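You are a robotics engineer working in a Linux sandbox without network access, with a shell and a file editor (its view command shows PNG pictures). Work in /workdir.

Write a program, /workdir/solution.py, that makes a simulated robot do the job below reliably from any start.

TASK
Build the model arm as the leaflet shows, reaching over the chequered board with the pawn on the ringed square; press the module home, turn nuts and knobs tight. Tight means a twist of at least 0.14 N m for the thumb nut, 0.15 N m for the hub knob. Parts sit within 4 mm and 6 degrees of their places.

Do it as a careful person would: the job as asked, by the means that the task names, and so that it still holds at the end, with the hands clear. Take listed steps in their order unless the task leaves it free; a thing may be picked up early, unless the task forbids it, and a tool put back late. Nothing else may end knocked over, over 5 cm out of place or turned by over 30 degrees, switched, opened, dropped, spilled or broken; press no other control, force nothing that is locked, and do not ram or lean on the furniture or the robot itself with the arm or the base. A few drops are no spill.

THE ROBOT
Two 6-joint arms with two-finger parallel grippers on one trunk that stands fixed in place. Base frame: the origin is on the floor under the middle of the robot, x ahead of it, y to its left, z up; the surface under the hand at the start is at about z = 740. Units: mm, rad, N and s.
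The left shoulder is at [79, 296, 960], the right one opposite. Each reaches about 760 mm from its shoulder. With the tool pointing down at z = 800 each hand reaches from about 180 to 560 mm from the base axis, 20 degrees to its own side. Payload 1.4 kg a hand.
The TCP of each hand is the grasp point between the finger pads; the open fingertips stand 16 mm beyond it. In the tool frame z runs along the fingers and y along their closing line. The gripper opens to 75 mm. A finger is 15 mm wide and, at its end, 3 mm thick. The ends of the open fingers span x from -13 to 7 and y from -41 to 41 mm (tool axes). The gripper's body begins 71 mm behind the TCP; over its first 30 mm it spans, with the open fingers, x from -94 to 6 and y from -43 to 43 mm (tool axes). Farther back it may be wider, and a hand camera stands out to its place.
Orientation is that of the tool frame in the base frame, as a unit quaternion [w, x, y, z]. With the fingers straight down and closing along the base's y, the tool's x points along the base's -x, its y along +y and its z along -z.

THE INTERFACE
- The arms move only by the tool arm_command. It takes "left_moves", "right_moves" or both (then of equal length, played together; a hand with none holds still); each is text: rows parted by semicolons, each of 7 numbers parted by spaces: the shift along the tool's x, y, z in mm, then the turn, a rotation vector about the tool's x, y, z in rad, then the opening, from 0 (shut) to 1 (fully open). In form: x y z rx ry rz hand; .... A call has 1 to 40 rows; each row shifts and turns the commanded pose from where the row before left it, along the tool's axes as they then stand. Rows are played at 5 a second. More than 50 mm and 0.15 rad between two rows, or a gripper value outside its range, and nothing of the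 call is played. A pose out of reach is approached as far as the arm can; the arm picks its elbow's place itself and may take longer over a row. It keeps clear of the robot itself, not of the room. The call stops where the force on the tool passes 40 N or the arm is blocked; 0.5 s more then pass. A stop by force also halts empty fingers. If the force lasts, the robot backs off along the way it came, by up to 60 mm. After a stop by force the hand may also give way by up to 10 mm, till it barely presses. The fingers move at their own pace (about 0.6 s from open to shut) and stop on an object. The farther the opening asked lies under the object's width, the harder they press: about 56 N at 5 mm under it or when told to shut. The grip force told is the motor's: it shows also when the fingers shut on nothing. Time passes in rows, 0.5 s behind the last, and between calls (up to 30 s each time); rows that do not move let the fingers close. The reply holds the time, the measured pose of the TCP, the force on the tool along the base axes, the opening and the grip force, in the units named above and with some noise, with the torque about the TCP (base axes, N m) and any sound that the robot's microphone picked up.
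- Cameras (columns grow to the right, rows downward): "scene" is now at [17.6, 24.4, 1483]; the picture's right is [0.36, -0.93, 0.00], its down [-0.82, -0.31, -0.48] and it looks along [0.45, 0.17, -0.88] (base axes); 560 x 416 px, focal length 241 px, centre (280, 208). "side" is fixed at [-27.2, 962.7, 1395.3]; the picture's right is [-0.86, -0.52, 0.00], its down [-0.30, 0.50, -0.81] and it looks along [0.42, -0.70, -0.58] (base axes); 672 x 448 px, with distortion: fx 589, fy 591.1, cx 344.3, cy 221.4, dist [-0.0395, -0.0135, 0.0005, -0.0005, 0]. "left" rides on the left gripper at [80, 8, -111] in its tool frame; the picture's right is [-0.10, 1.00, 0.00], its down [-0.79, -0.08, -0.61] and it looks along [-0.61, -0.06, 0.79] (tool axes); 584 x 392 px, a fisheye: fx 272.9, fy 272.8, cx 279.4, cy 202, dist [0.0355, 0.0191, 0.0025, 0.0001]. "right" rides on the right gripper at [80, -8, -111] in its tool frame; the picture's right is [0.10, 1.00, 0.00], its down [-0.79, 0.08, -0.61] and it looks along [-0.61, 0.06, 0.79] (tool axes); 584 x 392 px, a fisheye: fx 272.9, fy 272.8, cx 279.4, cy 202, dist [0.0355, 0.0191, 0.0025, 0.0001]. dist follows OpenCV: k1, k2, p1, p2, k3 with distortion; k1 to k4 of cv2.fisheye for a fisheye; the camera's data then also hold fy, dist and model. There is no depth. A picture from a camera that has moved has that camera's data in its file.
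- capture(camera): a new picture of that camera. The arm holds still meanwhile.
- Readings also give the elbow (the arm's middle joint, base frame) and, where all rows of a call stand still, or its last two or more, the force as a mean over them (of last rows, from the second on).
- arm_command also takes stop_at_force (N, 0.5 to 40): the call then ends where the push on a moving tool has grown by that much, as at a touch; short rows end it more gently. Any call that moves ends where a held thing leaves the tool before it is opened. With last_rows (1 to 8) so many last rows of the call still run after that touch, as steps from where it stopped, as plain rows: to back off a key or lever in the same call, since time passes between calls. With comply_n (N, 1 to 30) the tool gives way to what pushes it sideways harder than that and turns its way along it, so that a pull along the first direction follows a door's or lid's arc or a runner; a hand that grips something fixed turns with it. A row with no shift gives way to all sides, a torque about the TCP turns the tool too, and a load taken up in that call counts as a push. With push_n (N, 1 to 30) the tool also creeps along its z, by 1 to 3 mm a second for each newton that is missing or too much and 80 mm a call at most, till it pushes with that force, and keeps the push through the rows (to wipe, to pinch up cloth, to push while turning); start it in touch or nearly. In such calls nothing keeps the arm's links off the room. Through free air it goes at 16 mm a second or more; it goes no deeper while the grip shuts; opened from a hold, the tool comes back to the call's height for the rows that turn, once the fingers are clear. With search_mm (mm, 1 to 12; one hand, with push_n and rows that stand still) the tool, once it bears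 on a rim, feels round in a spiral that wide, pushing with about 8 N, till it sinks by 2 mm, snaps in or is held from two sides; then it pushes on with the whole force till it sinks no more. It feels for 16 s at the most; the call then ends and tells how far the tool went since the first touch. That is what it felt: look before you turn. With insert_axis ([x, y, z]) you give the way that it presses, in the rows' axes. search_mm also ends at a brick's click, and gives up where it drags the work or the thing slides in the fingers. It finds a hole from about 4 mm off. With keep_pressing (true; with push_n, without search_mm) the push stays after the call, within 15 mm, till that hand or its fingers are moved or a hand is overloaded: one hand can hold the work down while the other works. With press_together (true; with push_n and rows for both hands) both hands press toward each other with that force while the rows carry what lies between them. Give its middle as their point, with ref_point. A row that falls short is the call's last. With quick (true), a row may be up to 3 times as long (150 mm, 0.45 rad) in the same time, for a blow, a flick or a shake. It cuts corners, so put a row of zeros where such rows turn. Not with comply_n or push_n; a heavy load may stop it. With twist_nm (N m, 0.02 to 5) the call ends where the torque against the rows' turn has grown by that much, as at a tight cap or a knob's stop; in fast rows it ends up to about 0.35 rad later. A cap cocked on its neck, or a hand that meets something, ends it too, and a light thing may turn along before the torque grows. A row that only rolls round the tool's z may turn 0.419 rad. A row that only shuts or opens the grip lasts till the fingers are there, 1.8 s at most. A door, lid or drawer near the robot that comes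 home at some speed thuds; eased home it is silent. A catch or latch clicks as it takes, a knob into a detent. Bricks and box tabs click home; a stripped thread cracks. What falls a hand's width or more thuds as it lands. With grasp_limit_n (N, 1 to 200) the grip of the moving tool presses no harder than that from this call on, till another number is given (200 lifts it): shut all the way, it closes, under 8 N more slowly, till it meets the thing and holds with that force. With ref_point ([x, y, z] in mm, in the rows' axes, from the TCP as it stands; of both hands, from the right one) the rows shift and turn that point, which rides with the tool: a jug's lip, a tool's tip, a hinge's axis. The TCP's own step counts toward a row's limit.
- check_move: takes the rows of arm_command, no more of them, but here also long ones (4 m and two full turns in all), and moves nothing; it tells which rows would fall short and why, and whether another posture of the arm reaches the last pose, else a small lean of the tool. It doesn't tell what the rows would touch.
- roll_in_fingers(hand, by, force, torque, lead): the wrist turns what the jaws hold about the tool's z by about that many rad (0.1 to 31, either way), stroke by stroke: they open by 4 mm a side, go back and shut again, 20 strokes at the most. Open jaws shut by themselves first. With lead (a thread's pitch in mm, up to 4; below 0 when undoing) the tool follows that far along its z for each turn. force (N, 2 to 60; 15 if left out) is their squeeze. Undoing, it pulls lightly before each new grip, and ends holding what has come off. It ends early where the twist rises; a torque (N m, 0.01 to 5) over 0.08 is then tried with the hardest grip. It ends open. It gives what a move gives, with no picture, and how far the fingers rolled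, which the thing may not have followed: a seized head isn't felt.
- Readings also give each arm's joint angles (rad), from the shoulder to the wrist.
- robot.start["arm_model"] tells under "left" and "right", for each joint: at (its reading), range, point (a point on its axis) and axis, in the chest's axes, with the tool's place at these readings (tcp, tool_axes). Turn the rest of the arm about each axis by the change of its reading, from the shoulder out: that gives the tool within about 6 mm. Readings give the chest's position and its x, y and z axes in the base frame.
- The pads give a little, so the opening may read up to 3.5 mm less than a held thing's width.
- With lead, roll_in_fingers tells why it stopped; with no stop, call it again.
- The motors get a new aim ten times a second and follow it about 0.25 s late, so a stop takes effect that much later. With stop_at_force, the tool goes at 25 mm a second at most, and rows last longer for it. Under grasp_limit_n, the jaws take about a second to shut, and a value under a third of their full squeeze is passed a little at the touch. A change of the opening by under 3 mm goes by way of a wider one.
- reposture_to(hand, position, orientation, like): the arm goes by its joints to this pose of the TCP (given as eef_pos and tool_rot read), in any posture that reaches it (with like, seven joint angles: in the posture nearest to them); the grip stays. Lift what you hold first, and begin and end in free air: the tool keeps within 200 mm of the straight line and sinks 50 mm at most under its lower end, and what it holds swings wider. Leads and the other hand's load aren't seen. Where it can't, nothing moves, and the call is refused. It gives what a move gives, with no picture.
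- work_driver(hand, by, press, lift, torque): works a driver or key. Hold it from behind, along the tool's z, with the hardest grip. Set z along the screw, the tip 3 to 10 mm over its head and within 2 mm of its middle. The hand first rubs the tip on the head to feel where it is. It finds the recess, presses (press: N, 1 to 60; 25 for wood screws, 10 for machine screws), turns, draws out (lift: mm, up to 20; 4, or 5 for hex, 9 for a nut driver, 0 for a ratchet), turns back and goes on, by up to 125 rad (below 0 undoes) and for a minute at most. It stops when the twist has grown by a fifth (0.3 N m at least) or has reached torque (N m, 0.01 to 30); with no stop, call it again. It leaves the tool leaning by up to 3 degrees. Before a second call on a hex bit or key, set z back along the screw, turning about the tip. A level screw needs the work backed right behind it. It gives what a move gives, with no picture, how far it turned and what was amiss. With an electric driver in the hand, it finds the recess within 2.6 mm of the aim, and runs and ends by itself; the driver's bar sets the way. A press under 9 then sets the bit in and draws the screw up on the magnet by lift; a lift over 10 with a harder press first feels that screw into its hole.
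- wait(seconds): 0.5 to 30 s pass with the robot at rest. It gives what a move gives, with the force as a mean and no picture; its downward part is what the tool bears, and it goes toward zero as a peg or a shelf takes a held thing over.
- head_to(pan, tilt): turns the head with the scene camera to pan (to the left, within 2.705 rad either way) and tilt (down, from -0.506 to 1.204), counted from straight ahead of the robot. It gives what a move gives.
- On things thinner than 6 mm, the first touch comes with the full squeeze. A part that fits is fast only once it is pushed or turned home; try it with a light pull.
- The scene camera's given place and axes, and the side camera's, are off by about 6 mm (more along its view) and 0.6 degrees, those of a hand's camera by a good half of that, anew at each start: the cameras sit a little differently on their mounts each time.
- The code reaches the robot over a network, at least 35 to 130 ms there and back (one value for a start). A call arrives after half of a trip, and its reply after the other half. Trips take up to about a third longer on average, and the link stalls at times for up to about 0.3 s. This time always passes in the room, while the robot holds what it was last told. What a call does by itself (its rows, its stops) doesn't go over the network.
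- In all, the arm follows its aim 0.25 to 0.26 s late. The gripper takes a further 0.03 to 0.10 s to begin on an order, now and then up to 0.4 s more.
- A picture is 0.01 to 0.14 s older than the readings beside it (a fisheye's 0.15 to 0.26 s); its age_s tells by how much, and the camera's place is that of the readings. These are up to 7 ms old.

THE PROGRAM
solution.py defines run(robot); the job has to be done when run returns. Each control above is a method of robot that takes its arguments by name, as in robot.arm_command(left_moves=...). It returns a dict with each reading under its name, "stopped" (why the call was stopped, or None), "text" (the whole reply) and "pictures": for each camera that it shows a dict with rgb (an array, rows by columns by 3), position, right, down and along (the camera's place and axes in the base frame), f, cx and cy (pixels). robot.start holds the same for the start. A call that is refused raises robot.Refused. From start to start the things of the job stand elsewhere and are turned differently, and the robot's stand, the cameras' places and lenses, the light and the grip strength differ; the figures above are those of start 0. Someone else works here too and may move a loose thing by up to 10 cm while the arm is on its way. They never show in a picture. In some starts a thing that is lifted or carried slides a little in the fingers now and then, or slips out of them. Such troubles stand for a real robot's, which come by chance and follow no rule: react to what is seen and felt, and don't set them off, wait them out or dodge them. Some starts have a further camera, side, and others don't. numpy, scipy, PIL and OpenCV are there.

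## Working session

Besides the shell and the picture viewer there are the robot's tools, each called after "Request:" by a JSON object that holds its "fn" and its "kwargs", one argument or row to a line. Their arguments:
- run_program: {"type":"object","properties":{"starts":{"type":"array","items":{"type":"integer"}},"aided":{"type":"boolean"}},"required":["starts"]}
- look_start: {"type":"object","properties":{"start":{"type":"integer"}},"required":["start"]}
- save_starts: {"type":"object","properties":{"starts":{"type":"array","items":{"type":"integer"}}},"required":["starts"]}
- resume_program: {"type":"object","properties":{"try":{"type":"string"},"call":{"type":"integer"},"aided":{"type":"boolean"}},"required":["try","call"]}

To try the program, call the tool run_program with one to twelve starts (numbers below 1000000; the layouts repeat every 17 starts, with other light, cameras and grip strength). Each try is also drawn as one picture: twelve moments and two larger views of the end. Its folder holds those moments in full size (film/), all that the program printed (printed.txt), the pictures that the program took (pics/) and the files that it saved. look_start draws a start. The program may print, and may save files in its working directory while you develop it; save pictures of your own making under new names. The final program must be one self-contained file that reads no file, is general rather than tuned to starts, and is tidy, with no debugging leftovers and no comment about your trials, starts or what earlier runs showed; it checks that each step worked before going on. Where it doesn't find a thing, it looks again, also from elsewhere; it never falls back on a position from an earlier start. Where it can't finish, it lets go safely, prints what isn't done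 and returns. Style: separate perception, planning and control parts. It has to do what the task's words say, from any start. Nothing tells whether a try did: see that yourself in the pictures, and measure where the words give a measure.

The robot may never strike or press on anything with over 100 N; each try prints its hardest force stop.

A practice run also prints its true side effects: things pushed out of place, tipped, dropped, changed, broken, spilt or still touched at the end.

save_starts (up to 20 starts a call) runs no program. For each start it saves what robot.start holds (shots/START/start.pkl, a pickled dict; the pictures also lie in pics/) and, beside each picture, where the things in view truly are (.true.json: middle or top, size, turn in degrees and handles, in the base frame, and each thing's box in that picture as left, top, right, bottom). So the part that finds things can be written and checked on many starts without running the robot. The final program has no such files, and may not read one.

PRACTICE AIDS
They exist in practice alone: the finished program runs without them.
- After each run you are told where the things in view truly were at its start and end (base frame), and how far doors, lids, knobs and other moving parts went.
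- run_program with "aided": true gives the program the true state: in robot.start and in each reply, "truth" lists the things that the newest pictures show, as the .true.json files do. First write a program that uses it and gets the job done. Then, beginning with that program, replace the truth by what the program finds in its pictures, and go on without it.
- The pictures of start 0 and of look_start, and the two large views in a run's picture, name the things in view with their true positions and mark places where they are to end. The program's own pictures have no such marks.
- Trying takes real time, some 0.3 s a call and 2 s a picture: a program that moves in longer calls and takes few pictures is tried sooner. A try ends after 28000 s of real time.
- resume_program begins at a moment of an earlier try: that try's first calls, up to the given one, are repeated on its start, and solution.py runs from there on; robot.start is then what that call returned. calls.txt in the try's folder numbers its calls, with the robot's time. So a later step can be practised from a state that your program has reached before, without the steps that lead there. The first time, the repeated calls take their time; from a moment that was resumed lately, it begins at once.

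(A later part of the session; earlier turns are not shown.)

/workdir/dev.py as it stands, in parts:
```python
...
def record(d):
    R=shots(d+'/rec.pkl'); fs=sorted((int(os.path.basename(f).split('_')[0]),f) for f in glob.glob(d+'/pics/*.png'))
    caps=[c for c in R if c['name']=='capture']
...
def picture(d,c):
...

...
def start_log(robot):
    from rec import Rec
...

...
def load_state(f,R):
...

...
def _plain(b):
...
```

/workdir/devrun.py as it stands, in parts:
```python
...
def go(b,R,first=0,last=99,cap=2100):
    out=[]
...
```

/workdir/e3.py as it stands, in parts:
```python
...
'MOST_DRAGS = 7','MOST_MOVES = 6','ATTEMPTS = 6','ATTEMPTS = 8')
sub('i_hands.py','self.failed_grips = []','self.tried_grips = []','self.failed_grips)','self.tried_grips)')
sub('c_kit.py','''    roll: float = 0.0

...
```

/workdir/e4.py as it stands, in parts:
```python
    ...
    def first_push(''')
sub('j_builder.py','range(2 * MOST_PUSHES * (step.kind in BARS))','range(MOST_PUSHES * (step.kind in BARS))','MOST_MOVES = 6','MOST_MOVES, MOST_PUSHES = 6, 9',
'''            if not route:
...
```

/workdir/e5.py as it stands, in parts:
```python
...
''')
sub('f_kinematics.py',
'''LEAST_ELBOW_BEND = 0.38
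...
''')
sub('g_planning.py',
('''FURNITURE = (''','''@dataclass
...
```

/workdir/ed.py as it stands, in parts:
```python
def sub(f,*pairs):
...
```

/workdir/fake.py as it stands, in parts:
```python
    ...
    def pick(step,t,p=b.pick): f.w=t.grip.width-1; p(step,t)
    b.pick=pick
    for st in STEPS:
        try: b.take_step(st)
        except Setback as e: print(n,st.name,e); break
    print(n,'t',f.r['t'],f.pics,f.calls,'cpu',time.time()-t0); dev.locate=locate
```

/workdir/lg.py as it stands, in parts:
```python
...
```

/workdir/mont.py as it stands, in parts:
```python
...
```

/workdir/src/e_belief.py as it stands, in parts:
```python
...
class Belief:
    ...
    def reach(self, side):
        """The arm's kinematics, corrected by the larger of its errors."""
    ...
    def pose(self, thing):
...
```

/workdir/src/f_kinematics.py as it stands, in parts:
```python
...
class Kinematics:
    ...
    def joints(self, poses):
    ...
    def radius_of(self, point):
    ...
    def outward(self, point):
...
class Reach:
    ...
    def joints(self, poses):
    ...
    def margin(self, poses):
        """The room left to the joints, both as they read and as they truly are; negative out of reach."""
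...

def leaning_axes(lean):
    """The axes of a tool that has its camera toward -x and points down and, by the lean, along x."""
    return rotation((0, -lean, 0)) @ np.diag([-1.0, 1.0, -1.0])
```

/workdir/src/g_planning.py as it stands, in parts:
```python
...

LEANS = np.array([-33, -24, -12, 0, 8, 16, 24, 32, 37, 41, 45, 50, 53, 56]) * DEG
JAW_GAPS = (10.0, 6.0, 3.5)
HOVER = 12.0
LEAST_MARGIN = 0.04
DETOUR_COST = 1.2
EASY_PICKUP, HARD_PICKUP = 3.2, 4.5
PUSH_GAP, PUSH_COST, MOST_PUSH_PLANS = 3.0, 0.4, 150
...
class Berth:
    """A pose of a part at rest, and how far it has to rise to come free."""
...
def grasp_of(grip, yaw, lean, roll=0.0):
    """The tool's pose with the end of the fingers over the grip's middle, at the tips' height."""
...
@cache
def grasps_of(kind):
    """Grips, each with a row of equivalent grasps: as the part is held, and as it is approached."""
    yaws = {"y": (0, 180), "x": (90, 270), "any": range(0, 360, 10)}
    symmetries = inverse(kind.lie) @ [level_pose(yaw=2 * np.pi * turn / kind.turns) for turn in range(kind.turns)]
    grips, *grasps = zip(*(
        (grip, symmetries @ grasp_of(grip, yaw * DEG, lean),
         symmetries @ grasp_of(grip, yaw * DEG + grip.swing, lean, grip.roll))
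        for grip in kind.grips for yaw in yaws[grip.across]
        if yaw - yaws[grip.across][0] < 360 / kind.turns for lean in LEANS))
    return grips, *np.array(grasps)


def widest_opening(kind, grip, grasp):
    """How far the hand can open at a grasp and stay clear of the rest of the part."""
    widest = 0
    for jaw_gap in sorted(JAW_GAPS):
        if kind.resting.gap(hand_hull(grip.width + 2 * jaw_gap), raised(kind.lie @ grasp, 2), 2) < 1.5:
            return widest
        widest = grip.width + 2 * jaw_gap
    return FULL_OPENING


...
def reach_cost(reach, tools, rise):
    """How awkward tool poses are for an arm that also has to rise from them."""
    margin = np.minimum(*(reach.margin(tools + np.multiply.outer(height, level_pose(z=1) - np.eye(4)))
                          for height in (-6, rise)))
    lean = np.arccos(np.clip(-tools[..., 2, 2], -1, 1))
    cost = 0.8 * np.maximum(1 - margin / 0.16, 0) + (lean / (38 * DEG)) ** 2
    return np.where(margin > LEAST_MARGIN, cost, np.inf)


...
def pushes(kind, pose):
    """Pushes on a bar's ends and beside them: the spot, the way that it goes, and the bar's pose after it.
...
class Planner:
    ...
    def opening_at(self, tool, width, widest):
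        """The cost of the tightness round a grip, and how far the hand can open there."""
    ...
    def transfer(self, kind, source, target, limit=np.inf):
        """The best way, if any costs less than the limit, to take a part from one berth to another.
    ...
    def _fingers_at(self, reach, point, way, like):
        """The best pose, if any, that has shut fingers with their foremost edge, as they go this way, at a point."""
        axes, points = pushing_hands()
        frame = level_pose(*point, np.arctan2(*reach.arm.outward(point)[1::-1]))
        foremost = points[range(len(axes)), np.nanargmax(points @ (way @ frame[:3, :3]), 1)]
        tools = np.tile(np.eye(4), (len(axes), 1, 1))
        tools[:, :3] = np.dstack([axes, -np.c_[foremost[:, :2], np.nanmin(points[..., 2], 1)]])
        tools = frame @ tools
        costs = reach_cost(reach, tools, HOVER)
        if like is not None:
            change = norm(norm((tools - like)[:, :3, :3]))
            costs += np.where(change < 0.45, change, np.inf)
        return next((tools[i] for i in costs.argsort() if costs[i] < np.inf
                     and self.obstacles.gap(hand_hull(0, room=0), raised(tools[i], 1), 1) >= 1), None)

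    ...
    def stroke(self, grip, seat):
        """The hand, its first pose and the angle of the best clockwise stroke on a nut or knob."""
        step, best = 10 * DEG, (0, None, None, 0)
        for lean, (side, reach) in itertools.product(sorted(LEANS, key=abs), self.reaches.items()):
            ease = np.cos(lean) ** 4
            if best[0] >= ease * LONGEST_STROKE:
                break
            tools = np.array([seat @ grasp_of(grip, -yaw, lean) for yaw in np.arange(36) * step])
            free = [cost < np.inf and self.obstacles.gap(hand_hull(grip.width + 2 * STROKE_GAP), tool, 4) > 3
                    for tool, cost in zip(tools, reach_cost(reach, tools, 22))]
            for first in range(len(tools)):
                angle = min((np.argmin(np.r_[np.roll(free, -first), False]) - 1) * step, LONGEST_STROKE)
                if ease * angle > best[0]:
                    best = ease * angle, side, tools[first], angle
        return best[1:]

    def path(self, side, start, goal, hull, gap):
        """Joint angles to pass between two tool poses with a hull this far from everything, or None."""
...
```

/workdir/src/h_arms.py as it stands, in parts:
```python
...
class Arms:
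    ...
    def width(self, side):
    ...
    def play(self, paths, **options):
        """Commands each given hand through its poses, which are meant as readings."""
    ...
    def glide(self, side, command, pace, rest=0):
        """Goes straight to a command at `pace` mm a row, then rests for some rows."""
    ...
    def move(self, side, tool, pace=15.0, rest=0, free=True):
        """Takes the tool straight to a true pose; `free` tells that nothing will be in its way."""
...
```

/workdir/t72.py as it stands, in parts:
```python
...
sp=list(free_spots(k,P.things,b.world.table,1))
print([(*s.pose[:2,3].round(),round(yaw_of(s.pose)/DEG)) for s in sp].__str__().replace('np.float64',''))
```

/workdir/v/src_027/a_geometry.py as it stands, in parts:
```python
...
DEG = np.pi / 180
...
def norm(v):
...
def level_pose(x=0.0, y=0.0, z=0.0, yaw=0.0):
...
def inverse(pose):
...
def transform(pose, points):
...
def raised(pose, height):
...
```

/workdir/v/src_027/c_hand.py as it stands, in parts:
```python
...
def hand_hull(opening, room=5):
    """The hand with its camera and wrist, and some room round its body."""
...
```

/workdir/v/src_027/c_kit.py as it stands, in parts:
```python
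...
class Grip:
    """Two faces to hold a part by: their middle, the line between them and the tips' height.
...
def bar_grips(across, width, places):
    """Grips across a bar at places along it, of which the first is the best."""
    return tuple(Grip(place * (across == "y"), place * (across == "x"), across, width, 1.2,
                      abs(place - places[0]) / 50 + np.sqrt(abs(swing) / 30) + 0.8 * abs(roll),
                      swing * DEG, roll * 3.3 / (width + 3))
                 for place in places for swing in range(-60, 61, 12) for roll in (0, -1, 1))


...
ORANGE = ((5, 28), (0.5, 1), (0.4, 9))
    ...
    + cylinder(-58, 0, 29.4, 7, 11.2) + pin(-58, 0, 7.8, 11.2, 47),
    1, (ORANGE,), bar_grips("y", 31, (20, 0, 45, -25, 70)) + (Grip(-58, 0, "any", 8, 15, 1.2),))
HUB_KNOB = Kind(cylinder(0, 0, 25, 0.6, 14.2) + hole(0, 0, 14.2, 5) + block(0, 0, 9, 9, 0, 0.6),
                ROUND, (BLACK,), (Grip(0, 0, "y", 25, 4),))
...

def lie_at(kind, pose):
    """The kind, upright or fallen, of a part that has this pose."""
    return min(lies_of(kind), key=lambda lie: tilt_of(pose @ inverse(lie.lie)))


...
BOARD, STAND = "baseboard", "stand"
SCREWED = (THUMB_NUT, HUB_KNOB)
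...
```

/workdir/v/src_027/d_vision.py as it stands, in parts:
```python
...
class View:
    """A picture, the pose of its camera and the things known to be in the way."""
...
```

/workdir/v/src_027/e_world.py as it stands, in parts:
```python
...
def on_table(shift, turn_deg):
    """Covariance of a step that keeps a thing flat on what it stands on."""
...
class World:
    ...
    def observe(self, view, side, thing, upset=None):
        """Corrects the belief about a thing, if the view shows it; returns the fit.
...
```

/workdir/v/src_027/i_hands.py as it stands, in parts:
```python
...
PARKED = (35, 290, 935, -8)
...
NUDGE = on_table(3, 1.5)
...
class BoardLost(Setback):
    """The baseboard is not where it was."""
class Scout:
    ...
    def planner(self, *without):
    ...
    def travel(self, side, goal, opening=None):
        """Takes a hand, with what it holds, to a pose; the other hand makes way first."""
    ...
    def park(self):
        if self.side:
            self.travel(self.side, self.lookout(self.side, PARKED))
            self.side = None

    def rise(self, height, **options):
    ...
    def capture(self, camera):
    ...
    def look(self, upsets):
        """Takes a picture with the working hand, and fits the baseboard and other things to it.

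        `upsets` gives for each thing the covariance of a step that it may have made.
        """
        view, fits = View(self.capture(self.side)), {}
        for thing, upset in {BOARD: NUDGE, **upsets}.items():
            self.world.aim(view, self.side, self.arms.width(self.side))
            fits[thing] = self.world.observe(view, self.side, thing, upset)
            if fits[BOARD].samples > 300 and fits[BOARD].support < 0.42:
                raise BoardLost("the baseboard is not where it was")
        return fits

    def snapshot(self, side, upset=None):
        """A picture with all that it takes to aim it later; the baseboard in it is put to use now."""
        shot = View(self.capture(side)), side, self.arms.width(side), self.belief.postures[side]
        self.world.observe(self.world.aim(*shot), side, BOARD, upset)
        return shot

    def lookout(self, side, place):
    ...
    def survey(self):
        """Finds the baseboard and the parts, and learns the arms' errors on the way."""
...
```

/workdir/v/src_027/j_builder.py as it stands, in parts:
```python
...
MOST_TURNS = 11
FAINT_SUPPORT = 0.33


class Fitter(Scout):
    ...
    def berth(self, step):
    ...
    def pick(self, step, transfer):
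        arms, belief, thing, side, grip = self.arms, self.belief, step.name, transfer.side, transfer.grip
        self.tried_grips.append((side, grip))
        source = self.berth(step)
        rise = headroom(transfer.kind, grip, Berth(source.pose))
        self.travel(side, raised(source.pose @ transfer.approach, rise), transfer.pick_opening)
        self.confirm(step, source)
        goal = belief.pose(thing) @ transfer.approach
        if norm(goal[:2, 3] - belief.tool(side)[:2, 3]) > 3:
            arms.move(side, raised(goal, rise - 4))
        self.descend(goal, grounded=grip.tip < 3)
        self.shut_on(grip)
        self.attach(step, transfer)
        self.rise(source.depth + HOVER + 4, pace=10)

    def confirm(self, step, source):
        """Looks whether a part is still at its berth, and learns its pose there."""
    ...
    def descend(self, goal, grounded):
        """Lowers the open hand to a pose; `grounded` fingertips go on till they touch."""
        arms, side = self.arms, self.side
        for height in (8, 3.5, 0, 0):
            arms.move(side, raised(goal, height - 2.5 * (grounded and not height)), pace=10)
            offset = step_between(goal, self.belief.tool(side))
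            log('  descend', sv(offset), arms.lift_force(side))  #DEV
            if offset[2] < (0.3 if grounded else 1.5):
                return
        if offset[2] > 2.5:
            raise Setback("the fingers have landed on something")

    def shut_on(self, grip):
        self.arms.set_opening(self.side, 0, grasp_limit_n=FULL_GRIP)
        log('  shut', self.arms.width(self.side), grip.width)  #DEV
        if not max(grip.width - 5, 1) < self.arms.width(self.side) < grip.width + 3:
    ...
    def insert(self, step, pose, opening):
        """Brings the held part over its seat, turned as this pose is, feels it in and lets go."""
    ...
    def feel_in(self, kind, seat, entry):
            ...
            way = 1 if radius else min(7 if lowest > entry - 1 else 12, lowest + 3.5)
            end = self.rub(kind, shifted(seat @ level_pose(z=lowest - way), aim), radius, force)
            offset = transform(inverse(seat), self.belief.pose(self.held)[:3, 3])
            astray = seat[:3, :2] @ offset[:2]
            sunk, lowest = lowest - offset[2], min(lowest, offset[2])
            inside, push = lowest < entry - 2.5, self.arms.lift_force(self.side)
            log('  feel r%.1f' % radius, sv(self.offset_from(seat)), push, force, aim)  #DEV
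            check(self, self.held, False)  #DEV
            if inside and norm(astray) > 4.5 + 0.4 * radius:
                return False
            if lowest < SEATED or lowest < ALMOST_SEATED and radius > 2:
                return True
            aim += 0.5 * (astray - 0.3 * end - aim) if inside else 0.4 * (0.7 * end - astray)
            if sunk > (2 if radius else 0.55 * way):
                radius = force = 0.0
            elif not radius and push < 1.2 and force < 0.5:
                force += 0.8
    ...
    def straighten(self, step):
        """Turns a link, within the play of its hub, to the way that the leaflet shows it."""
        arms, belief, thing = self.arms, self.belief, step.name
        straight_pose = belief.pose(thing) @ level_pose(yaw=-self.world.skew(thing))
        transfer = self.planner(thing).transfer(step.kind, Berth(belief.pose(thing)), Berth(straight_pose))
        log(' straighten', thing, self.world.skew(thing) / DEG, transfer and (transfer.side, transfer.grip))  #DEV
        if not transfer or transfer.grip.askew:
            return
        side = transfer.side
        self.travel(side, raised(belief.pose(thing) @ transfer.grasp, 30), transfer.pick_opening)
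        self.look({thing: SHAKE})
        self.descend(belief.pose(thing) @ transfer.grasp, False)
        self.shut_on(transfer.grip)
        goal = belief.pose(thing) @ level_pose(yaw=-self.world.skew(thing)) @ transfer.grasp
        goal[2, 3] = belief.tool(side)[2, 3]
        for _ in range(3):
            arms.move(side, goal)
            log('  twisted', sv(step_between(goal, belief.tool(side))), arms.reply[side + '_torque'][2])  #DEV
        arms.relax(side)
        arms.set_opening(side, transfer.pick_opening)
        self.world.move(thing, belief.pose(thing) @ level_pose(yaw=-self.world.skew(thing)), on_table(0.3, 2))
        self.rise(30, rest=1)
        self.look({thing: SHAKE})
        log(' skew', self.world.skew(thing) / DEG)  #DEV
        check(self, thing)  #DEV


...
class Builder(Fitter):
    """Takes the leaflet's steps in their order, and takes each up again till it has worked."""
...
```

```bash
cd /workdir && head -30 src/a_geometry.py && cat > e6.py <<'EOF'
from ed import sub
sub('i_hands.py',
"""            self.travel(self.side, self.lookout(self.side, PARKED))
            self.side = None
""","""            self.travel(self.side, self.lookout(self.side, PARKED))
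            self.side = self.side if self.held else None
""",
("        view, fits = View(self.capture(self.side)), {}","    def snapshot("),
'''        arms, side = self.arms, self.side
        for _ in range(2):
            view, fits = View(self.capture(side)), {}
            for thing, upset in {BOARD: NUDGE, **upsets}.items():
                fits[thing] = self.world.observe(self.world.aim(view, side, arms.width(side)), side, thing, upset)
                if fits[BOARD].samples > 300 and fits[BOARD].support < 0.42:
                    break
            else:
                return fits
            arms.play({side: [arms.commands[side]] * 4})
        raise BoardLost("the baseboard is not where it was")

''')
sub('j_builder.py',
"norm(astray) > 4.5 + 0.4 * radius:","norm(astray) > 4.5 + 0.4 * radius + 0.1 * entry:",
"""        self.descend(goal, grounded=grip.tip < 3)
""","""        self.descend(goal, grounded=grip.tip < 3)
        if grip.roll:
            arms.glide(side, raised(arms.commands[side], -ROLLED_SINK), 4)
""",
"FAINT_SUPPORT = 0.33\n","FAINT_SUPPORT = 0.33\nROLLED_SINK = 4.0  # how far rolled jaws have to sink as they shut, so as to stay on the table\n",
"""        transfer = self.planner(thing).transfer(step.kind, Berth(belief.pose(thing)), Berth(straight_pose))
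""","""        transfer = self.planner(thing).transfer(firmly_held(step.kind), Berth(belief.pose(thing)), Berth(straight_pose))
""",
"        if not transfer or transfer.grip.askew:\n","        if not transfer:\n")
sub('c_kit.py',
"+ 0.8 * abs(roll),","+ abs(roll) * (2.2 if swing else 0.8),",
"""    1, (ORANGE,), bar_grips("y", 31, (20, 0, 45, -25, 70)) + (Grip(-58, 0, "any", 8, 15, 1.2),))""",
"""    1, (ORANGE,), bar_grips("y", 31, (20, 0, 45, -25, 70))
    + (Grip(-58, 0, "any", 8, 15, 1.2), Grip(120, 0, "x", 48.5, 10, 1.4)))""",
"""def lie_at(kind, pose):""",'''@cache
def firmly_held(kind):
    """A kind of part with only those grips by which it can be twisted."""
    return replace(kind, grips=tuple(grip for grip in kind.grips if grip.across != "any" and not grip.askew))


def lie_at(kind, pose):''')
sub('g_planning.py',
("@cache\ndef grasps_of(kind):","def widest_opening"),
'''def grips_at(kind, lean):
    """A kind's grips; steeply leaning fingers go down to the table to get past the middle of a nut or knob."""
    return [replace(grip, tip=1.2) if kind in SCREWED and lean > STEEP_LEAN else grip for grip in kind.grips]


@cache
def grasps_of(kind):
    """Grips, each with a row of equivalent grasps: as the part is held, and as it is approached."""
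    yaws = {"y": (0, 180), "x": (90, 270), "any": range(0, 360, 10)}
    symmetries = inverse(kind.lie) @ [level_pose(yaw=2 * np.pi * turn / kind.turns) for turn in range(kind.turns)]
    grips, *grasps = zip(*(
        (grip, symmetries @ grasp_of(grip, yaw * DEG, lean),
         symmetries @ grasp_of(grip, yaw * DEG + grip.swing, lean, grip.roll))
        for lean in LEANS for grip in grips_at(kind, lean) for yaw in yaws[grip.across]
        if yaw - yaws[grip.across][0] < 360 / kind.turns))
    return grips, *np.array(grasps)


''',
"JAW_GAPS = (","STEEP_LEAN = 40 * DEG\nJAW_GAPS = (")
EOF
python e6.py; grep -n "import" src/a_geometry.py
```

```text
"""Builds the model arm kit on its chequered baseboard with a two-armed robot.

Lengths are in mm and angles in rad. A pose is a 4 x 4 matrix. The frame of a
part has its origin under the part's middle or hub, with z up.

The file has five parts: geometry, the kit, perception, planning and control.
"""
import contextlib
import itertools
from dataclasses import dataclass, field
from functools import cache, cached_property

import cv2
import numpy as np
from scipy.spatial import ConvexHull

cv2.setNumThreads(1)

# =============================================================================
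# Geometry
# =============================================================================

DEG = np.pi / 180
UP = np.array([0.0, 0.0, 1.0])


def norm(v):
    return np.linalg.norm(v, axis=-1)


8:import contextlib
9:import itertools
10:from dataclasses import dataclass, field
11:from functools import cache, cached_property
13:import cv2
14:import numpy as np
15:from scipy.spatial import ConvexHull
```

```bash
cd /workdir && sed -i 's/from dataclasses import dataclass, field$/from dataclasses import dataclass, field, replace/' src/a_geometry.py && python - <<'EOF'
s=open('fake.py').read()
s=s.replace("    b.pick=pick\n","""    b.pick=pick
    def push(step,side,tools,p=b.push):
        P=b.belief.pose(step.name); d=(tools[-1]-tools[0])[:3,3]*(1,1,0); print('push',step.name,P[:2,3],d)
        E=min(pushes(step.kind,P),key=lambda e:norm(e[1]-d)+norm(e[0]-transform(tools[0],(0,0,16))))[2]
        b.seek=lambda st:w.add(st.name,st.kind.shape,E,on_table(2,2)); p(step,side,tools); del b.seek
    b.push=push
""")
open('fake.py','w').write(s)
EOF
(python fake.py 5 1 2>&1 | cut -c1-200 | tail -20) & (python fake.py 0 11 2>&1 | cut -c1-200 | tail -20); wait
```

```text
== fetch second thumb nut left 0.6382271468144045
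== fetch shoulder horn left 0.6382271468144045
== fetch push rod right 1.4290592192511056
0 t 934.9999999999985 69 529 cpu 22.679352045059204
== fetch push rod left 2.5724352933607735
11 t 902.7999999999995 68 511 cpu 23.400574207305908
== fetch shoulder knob left 1.1346260387811633
push push rod [713.58  -6.17] [-12.06  75.65  -0.  ]
push push rod [701.95  64.89] [-7.6  42.45  0.  ]
== fetch push rod left 4.439212428029723
5 t 872.799999999999 70 517 cpu 85.2073085308075
== fetch shoulder knob left 0.0
== fetch elbow knob right 0.0
== fetch shoulder knob left 0.0
1 t 950.3999999999994 71 558 cpu 23.822177171707153
```

```bash
cd /workdir && cat > t80.py <<'EOF'
from dev import *
class R: pass
for f,names in (('027_start35/state_107',['driver board']),('028_start73/state_36',None),('028_start46/state_36',None),('028_start31/state_36',None)):
    i,b=load_state('/workdir/runs/%s.pkl'%f,R()); out=[]
    for st in STEPS:
        if names and st.name not in names: continue
        t=b.planner(st.name).transfer(st.kind,b.berth(st),None)
        if names or not t or t.cost>2.2: out.append((st.name,b.berth(st).pose[:2,3].round(),t and (t.side,round(float(t.cost),1),t.grip.tip,round(float(t.grip.swing),2),round(float(t.grip.roll),2),round(np.arcsin(-(t.grasp)[2,0])/DEG))))
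    print(f,*out,sep='\n  ')
EOF
python t80.py 2>&1 | cut -c1-200
```

```text
027_start35/state_107
  ('driver board', array([257., 348.]), ('left', 0.2, 5, 0.0, 0.0, 0))
028_start73/state_36
  ('second thumb nut', array([733., 207.]), None)
  ('push rod', array([717., -12.]), None)
028_start46/state_36
  ('second thumb nut', array([680., -34.]), None)
  ('shoulder knob', array([686., 462.]), ('left', 2.3, 1.2, 0.0, 0.0, 45))
  ('elbow knob', array([ 668., -159.]), ('right', 2.4, 4, 0.0, 0.0, 37))
  ('push rod', array([663., 169.]), ('left', 3.1, 1.2, 0.84, 0.0, 41))
028_start31/state_36
  ('shoulder servo', array([623., 592.]), ('left', 2.4, 54, 0.0, 0.0, 37))
  ('clamp bar', array([722., 458.]), ('left', 5.6, 1.2, -0.84, 0.0, 53))
  ('push rod', array([667., 111.]), ('left', 6.9, 1.2, 0.21, 0.22, 45))
```

```bash
cd /workdir && cat > replay.py <<'EOF'
from dev import *
class Replay:
    Refused=RuntimeError
    def __init__(s,d): s.d='/workdir/runs/'+d; s.start,s.R=record(s.d); s.n=0; s.last=s.start
    def _next(s,name):
        c=s.R[s.n]; s.n+=1; assert c['name']==name,(s.n,name,c['name']); r=dict(c['reply'])
        if name=='capture': k,p=picture(s.d,c); r['pictures']={k:p}
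        return r
    def capture(s,**k): return s._next('capture')
    def head_to(s,**k): return s._next('head_to')
    def arm_command(s,**k): return s._next('arm_command') if s.R[s.n]['name']=='arm_command' else dict(s.R[s.n-1]['reply'])
def surveyed(d):
    f='/workdir/v/sv_%s.pkl'%d
    if not os.path.exists(f):
        R=Replay(d); b=Builder(R); b.survey(); b.robot=b.arms.robot=None
        import dev; pickle.dump((0,dev._plain(b)),open(f,'wb'))
    return load_state(f,None)[1]
if __name__=='__main__':
    for d in sys.argv[1:]:
        b=surveyed(d); out=[]
        for st in STEPS:
            t=b.planner(st.name).transfer(st.kind,b.berth(st),None)
            if not t or t.cost>2.2: out.append((st.name,b.berth(st).pose[:2,3].round().tolist(),t and (t.side,round(float(t.cost),1),t.grip.tip,round(float(t.grip.swing),2),round(float(t.grip.roll),2),round(np.arcsin(-(t.grasp)[2,0])/DEG))))
        print(d,*[(s,(b.belief.reach(s).offsets/DEG).round(1).tolist(),b.belief.errors[s][18:21].round(0).tolist()) for s in SIDES],*out,sep='\n  ')
EOF
(python replay.py 027_start73 027_start31 2>&1 | cut -c1-200) & python replay.py 027_start46 027_start90 2>&1 | cut -c1-200; wait; grep -h "== .*second thumb" runs/027_start{46,73,90}/log.txt | cut -c1-200
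```

```text
027_start46
  ('left', [-0.4, 0.4, -0.8, -2.9, -2.5, 4.2], [-13.0, 4.0, -2.0])
  ('right', [-0.0, 0.1, -0.3, -1.6, 0.1, -1.8], [-7.0, 2.0, -1.0])
  ('second thumb nut', [681.0, -35.0], None)
  ('shoulder knob', [689.0, 461.0], ('left', 2.2, 1.2, 0.0, 0.0, 45))
  ('elbow knob', [669.0, -160.0], ('right', 2.6, 4, 0.0, 0.0, 37))
  ('push rod', [664.0, 168.0], ('left', 3.0, 1.2, 0.63, 0.0, 41))
027_start90
  ('left', [0.1, 0.4, -0.7, -3.2, -0.1, 1.1], [-16.0, 1.0, -2.0])
  ('right', [-0.2, 0.7, -0.1, -0.5, -1.6, -0.9], [-1.0, -1.0, -3.0])
  ('second thumb nut', [733.0, 206.0], None)
  ('push rod', [717.0, -6.0], None)
027_start73
  ('left', [0.1, 0.5, -0.7, -3.4, -0.1, 1.1], [-15.0, 1.0, -1.0])
  ('right', [-0.2, 0.7, -0.3, -0.4, -1.7, -1.1], [-1.0, -0.0, -4.0])
  ('second thumb nut', [733.0, 206.0], ('left', 4.0, 1.2, 0.0, 0.0, 53))
  ('push rod', [719.0, -6.0], None)
027_start31
  ('left', [-0.1, 0.3, 0.4, 1.5, -0.7, 0.3], [9.0, 1.0, -4.0])
  ('right', [0.0, 0.5, 0.0, -0.2, 0.9, -3.2], [-0.0, 4.0, -2.0])
  ('shoulder servo', [623.0, 592.0], ('left', 2.4, 54, 0.0, 0.0, 37))
  ('clamp bar', [722.0, 458.0], ('left', 5.6, 1.2, -0.84, 0.0, 53))
  ('push rod', [666.0, 111.0], ('left', 6.9, 1.2, 0.21, 0.22, 45))
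36 t47 == fetch second thumb nut right 3.48 Grip(x=0, y=0, across='y', width=21, tip=5, cost=0.0, swing=0.0, roll=0.0) [300.0 0.0 740.0]
428 t818 == second thumb nut  [('left', (0.0), (0, 0, 'y', 21, 5, 0.0, 0.0, 0.0), 0)]
598 t1187 == second thumb nut  [('left', (3.1), (0, 0, 'y', 21, 5, 0.0, 0.0, 0.0), 50)]
609 t1202 == second thumb nut  [('left', (2.9), (0, 0, 'y', 21, 5, 0.0, 0.0, 0.0), 50)]
613 t1206 == second thumb nut  []
615 t1209 == second thumb nut  []
617 t1213 == second thumb nut  []
619 t1216 == second thumb nut  []
621 t1219 == second thumb nut  []
623 t1223 == second thumb nut  []
615 t1301 == second thumb nut  []
617 t1304 == second thumb nut  []
619 t1307 == second thumb nut  []
621 t1310 == second thumb nut  []
623 t1314 == second thumb nut  []
625 t1317 == second thumb nut  []
627 t1322 == second thumb nut  []
629 t1326 == second thumb nut  []
```

```bash
cd /workdir && cat > t81.py <<'EOF'
from replay import *
for d,side in (('027_start46','right'),('027_start90','left')):
    b=surveyed(d); st=STEP_OF['second thumb nut']; P=b.berth(st).pose; r=b.belief.reach(side); arm=r.arm
    print(d,side,'radius',arm.radius_of(P[:3,3]).round(),'limits',arm.limits[1:4].tolist(),'len',arm.lengths)
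    o=arm.outward(P[:3,3]); F=level_pose(*P[:3,3],np.arctan2(o[1],o[0]))
    for lean in (37,41,45,48,50,53,56):
        g=grips_at(st.kind,lean*DEG)[0]; T=F@grasp_of(g,0,lean*DEG)
        print(lean,*[ (r.joints(raised(T,h))[2:4],arm.joints(raised(T,h))[2:4],r.margin(raised(T,h)).round(3)) for h in (-6,0)],b.planner(st.name).opening_at(T,21,75))
EOF
python t81.py | sed 's/array//g; s/np.float64//g'; python lg.py 027:46 36-48 'descend|shut|TEXT'; python lg.py 027:73 598-613 'descend|shut|TEXT|see second'
```

```text
027_start46 right radius 675.0 limits [[-1.53589, 2.05949], [0.38, 3.05433], [-1.53589, 1.53589]] len [263.98 252.14  74.04]
37 (([nan, nan]), ([nan, nan]), (-1.0)) (([nan, nan]), ([nan, nan]), (-1.0)) (0.0, 41.0)
41 (([nan, nan]), ([nan, nan]), (-1.0)) (([nan, nan]), ([nan, nan]), (-1.0)) (0.0, 41.0)
45 (([0.45, 0.45]), ([0.63, 0.33]), (0.013)) (([0.45, 0.46]), ([0.63, 0.34]), (0.014)) (0.0, 41.0)
48 (([0.7 , 0.26]), ([0.81, 0.17]), (0.138)) (([0.71, 0.27]), ([0.81, 0.18]), (0.139)) (inf, None)
50 (([0.81, 0.16]), ([0.89, 0.08]), (0.187)) (([0.81, 0.17]), ([0.9 , 0.09]), (0.189)) (inf, None)
53 (([0.93, 0.02]), ([ 1.  , -0.05]), (0.244)) (([0.94, 0.03]), ([ 1.01, -0.04]), (0.245)) (inf, None)
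56 (([ 1.03, -0.1 ]), ([ 1.09, -0.17]), (0.288)) (([ 1.03, -0.09]), ([ 1.1 , -0.16]), (0.29)) (inf, None)
027_start90 left radius 680.0 limits [[-1.53589, 2.05949], [0.38, 3.05433], [-1.53589, 1.53589]] len [264.03 252.23  73.97]
37 (([nan, nan]), ([nan, nan]), (-1.0)) (([nan, nan]), ([nan, nan]), (-1.0)) (0.0, 41.0)
41 (([nan, nan]), ([nan, nan]), (-1.0)) (([nan, nan]), ([nan, nan]), (-1.0)) (0.0, 41.0)
45 (([nan, nan]), ([0.53, 0.38]), (-1.0)) (([nan, nan]), ([0.53, 0.4 ]), (-1.0)) (0.0, 41.0)
48 (([nan, nan]), ([0.74, 0.21]), (-1.0)) (([nan, nan]), ([0.74, 0.22]), (-1.0)) (0.0, 41.0)
50 (([0.55, 0.32]), ([0.84, 0.11]), (-0.063)) (([0.55, 0.33]), ([0.84, 0.12]), (-0.063)) (0.0, 41.0)
53 (([0.74, 0.15]), ([ 0.96, -0.02]), (0.067)) (([0.75, 0.16]), ([ 0.96, -0.01]), (0.071)) (0.0, 41.0)
56 (([0.87, 0.02]), ([ 1.05, -0.14]), (0.153)) (([0.88, 0.02]), ([ 1.05, -0.13]), (0.156)) (inf, None)
40 descend [-.6 -.8 7.7 0 -0 -.1] .77
41 descend [-.5 -0 2.1 0 .1 .2] 1.05
42 descend [0 .1 1.7 -0 .1 .1] .39
43 descend [.7 1.1 .3 -.2 -.1 -.1] 1.5
44 shut 19.5 21
600 see second thumb nut .68/.68 n96 s6 [-7.1 2.4 -.7 .3 1.1 .1]
602 descend [3.3 .2 16.6 -.2 -.8 .1] 1.52
603 descend [1.1 0 4.3 .1 0 -.1] .08
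604 descend [.3 .2 2.1 -0 -.1 0] .5
605 descend [.5 -.9 1.8 -.1 -.3 0] -.43
606 shut 0 21
611 see second thumb nut .31/.55 n97 s6 [-.3 .3 -1.4 -.5 -.2 0] [23.1 -6.7 1.6 -.2 .1 .3]
```

```bash
cd /workdir && cat > e7.py <<'EOF'
from ed import sub
sub('g_planning.py',
"37, 41, 45, 50, 53, 56]","37, 41, 44, 46, 48, 50, 52, 53.5, 55]",
("def grips_at(kind, lean):","@cache\ndef grasps_of"),
'''def grips_at(kind, lean):
    """A kind's grips; steeply leaning fingers go down to the table, and past the middle of a nut or knob."""
    if kind in SCREWED and lean > STEEP_LEAN:
        return [replace(kind.grips[0], tip=1.2, x=past, cost=cost) for past, cost in ((2.5, 0), (0, 0.6))]
    return kind.grips


''',
"""    return np.where(margin > LEAST_MARGIN, cost, np.inf)
""","""    return np.where(margin > 0, cost + LAST_RESORT * (margin < LEAST_MARGIN), np.inf)
""",
"DETOUR_COST = 1.2\n","DETOUR_COST, LAST_RESORT = 1.2, 5.0\n",
"free = [cost < np.inf and self","free = [cost < LAST_RESORT and self",
"if costs[i] < np.inf\n                     and self.obstacles.gap(hand_hull(0","if costs[i] < LAST_RESORT\n                     and self.obstacles.gap(hand_hull(0")
sub('j_builder.py',
"""            arms.move(side, raised(goal, rise - 4))
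        self.descend(goal, grounded=grip.tip < 3)
""","""            steep = lean_of(goal) > STEEP_LEAN
            arms.move(side, raised(goal, rise - 4), rest=int(steep))
            if steep:
                self.confirm(step, self.berth(step))
        self.descend(belief.pose(thing) @ transfer.approach, grounded=grip.tip < 3)
""")
sub('g_planning.py',"""    lean = np.arccos(np.clip(-tools[..., 2, 2], -1, 1))
    cost = 0.8 * np.maximum(1 - margin / 0.16, 0) + (lean / (38 * DEG)) ** 2
""","""    cost = 0.8 * np.maximum(1 - margin / 0.16, 0) + (lean_of(tools) / (38 * DEG)) ** 2
""")
sub('f_kinematics.py',"def leaning_axes(lean):",'''def lean_of(tools):
    """How far tools lean from pointing straight down."""
    return np.arccos(np.clip(-tools[..., 2, 2], -1, 1))


def leaning_axes(lean):''')
EOF
python e7.py; (python replay.py 027_start73 027_start31 2>&1 | cut -c1-200) & python replay.py 027_start46 027_start90 2>&1 | cut -c1-200; wait
```

```text
027_start46
  ('left', [-0.4, 0.4, -0.8, -2.9, -2.5, 4.2], [-13.0, 4.0, -2.0])
  ('right', [-0.0, 0.1, -0.3, -1.6, 0.1, -1.8], [-7.0, 2.0, -1.0])
  ('second thumb nut', [681.0, -35.0], ('right', 3.7, 1.2, 0.0, 0.0, 46))
  ('shoulder knob', [689.0, 461.0], ('left', 2.3, 1.2, 0.0, 0.0, 46))
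  ('elbow knob', [669.0, -160.0], ('right', 2.6, 4, 0.0, 0.0, 37))
  ('push rod', [664.0, 168.0], ('left', 3.0, 1.2, 0.63, 0.0, 41))
027_start90
  ('left', [0.1, 0.4, -0.7, -3.2, -0.1, 1.1], [-16.0, 1.0, -2.0])
  ('right', [-0.2, 0.7, -0.1, -0.5, -1.6, -0.9], [-1.0, -1.0, -3.0])
  ('second thumb nut', [733.0, 206.0], ('left', 4.6, 1.2, 0.0, 0.0, 54))
  ('push rod', [717.0, -6.0], None)
027_start73
  ('left', [0.1, 0.5, -0.7, -3.4, -0.1, 1.1], [-15.0, 1.0, -1.0])
  ('right', [-0.2, 0.7, -0.3, -0.4, -1.7, -1.1], [-1.0, -0.0, -4.0])
  ('second thumb nut', [733.0, 206.0], ('left', 4.1, 1.2, 0.0, 0.0, 54))
  ('push rod', [719.0, -6.0], None)
027_start31
  ('left', [-0.1, 0.3, 0.4, 1.5, -0.7, 0.3], [9.0, 1.0, -4.0])
  ('right', [0.0, 0.5, 0.0, -0.2, 0.9, -3.2], [-0.0, 4.0, -2.0])
  ('shoulder servo', [623.0, 592.0], ('left', 2.4, 54, 0.0, 0.0, 37))
  ('clamp bar', [722.0, 458.0], ('left', 5.6, 1.2, -0.84, 0.0, 54))
  ('push rod', [666.0, 111.0], ('left', 14.9, 1.2, 0.21, 0.22, 44))
```

```bash
cd /workdir && (python fake.py 5 2>&1 | cut -c1-200 | tail -20) & (python fake.py 2 4 10 2>&1 | cut -c1-200 | tail -20); wait; cd /workdir; cat > solution.py <<'EOF'
import sys; sys.path.insert(0,'/workdir')
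from devrun import *
def run(robot):
    R=start_log(robot); b=Builder(R); b.survey(); go(b,R,cap=2600)
EOF
rm -rf v/src_029; cp -r src v/src_029
```

```text
== fetch shoulder servo left 1.5168975069252075
== fetch elbow horn right 2.1224978191642276
== fetch push rod right 3.0617315455804652
2 t 951.7999999999993 70 537 cpu 37.368651390075684
== fetch clamp bar left 1.0498644400846089
4 t 875.5999999999992 67 497 cpu 22.34400200843811
== fetch shoulder horn left 0.6964883246921272
== fetch shoulder knob left 0.41538199311703866
== fetch elbow horn right 1.5168975069252075
== fetch elbow knob right 0.2772814737860518
== fetch push rod right 0.3349262888929858
10 t 926.3999999999987 69 524 cpu 19.141045093536377
== fetch shoulder knob left 1.1346260387811633
push push rod [713.58  -6.17] [-12.06  75.65  -0.  ]
push push rod [701.95  64.89] [-7.6  42.45  0.  ]
== fetch push rod left 4.393766040305307
5 t 865.3999999999988 70 516 cpu 108.05426621437073
```

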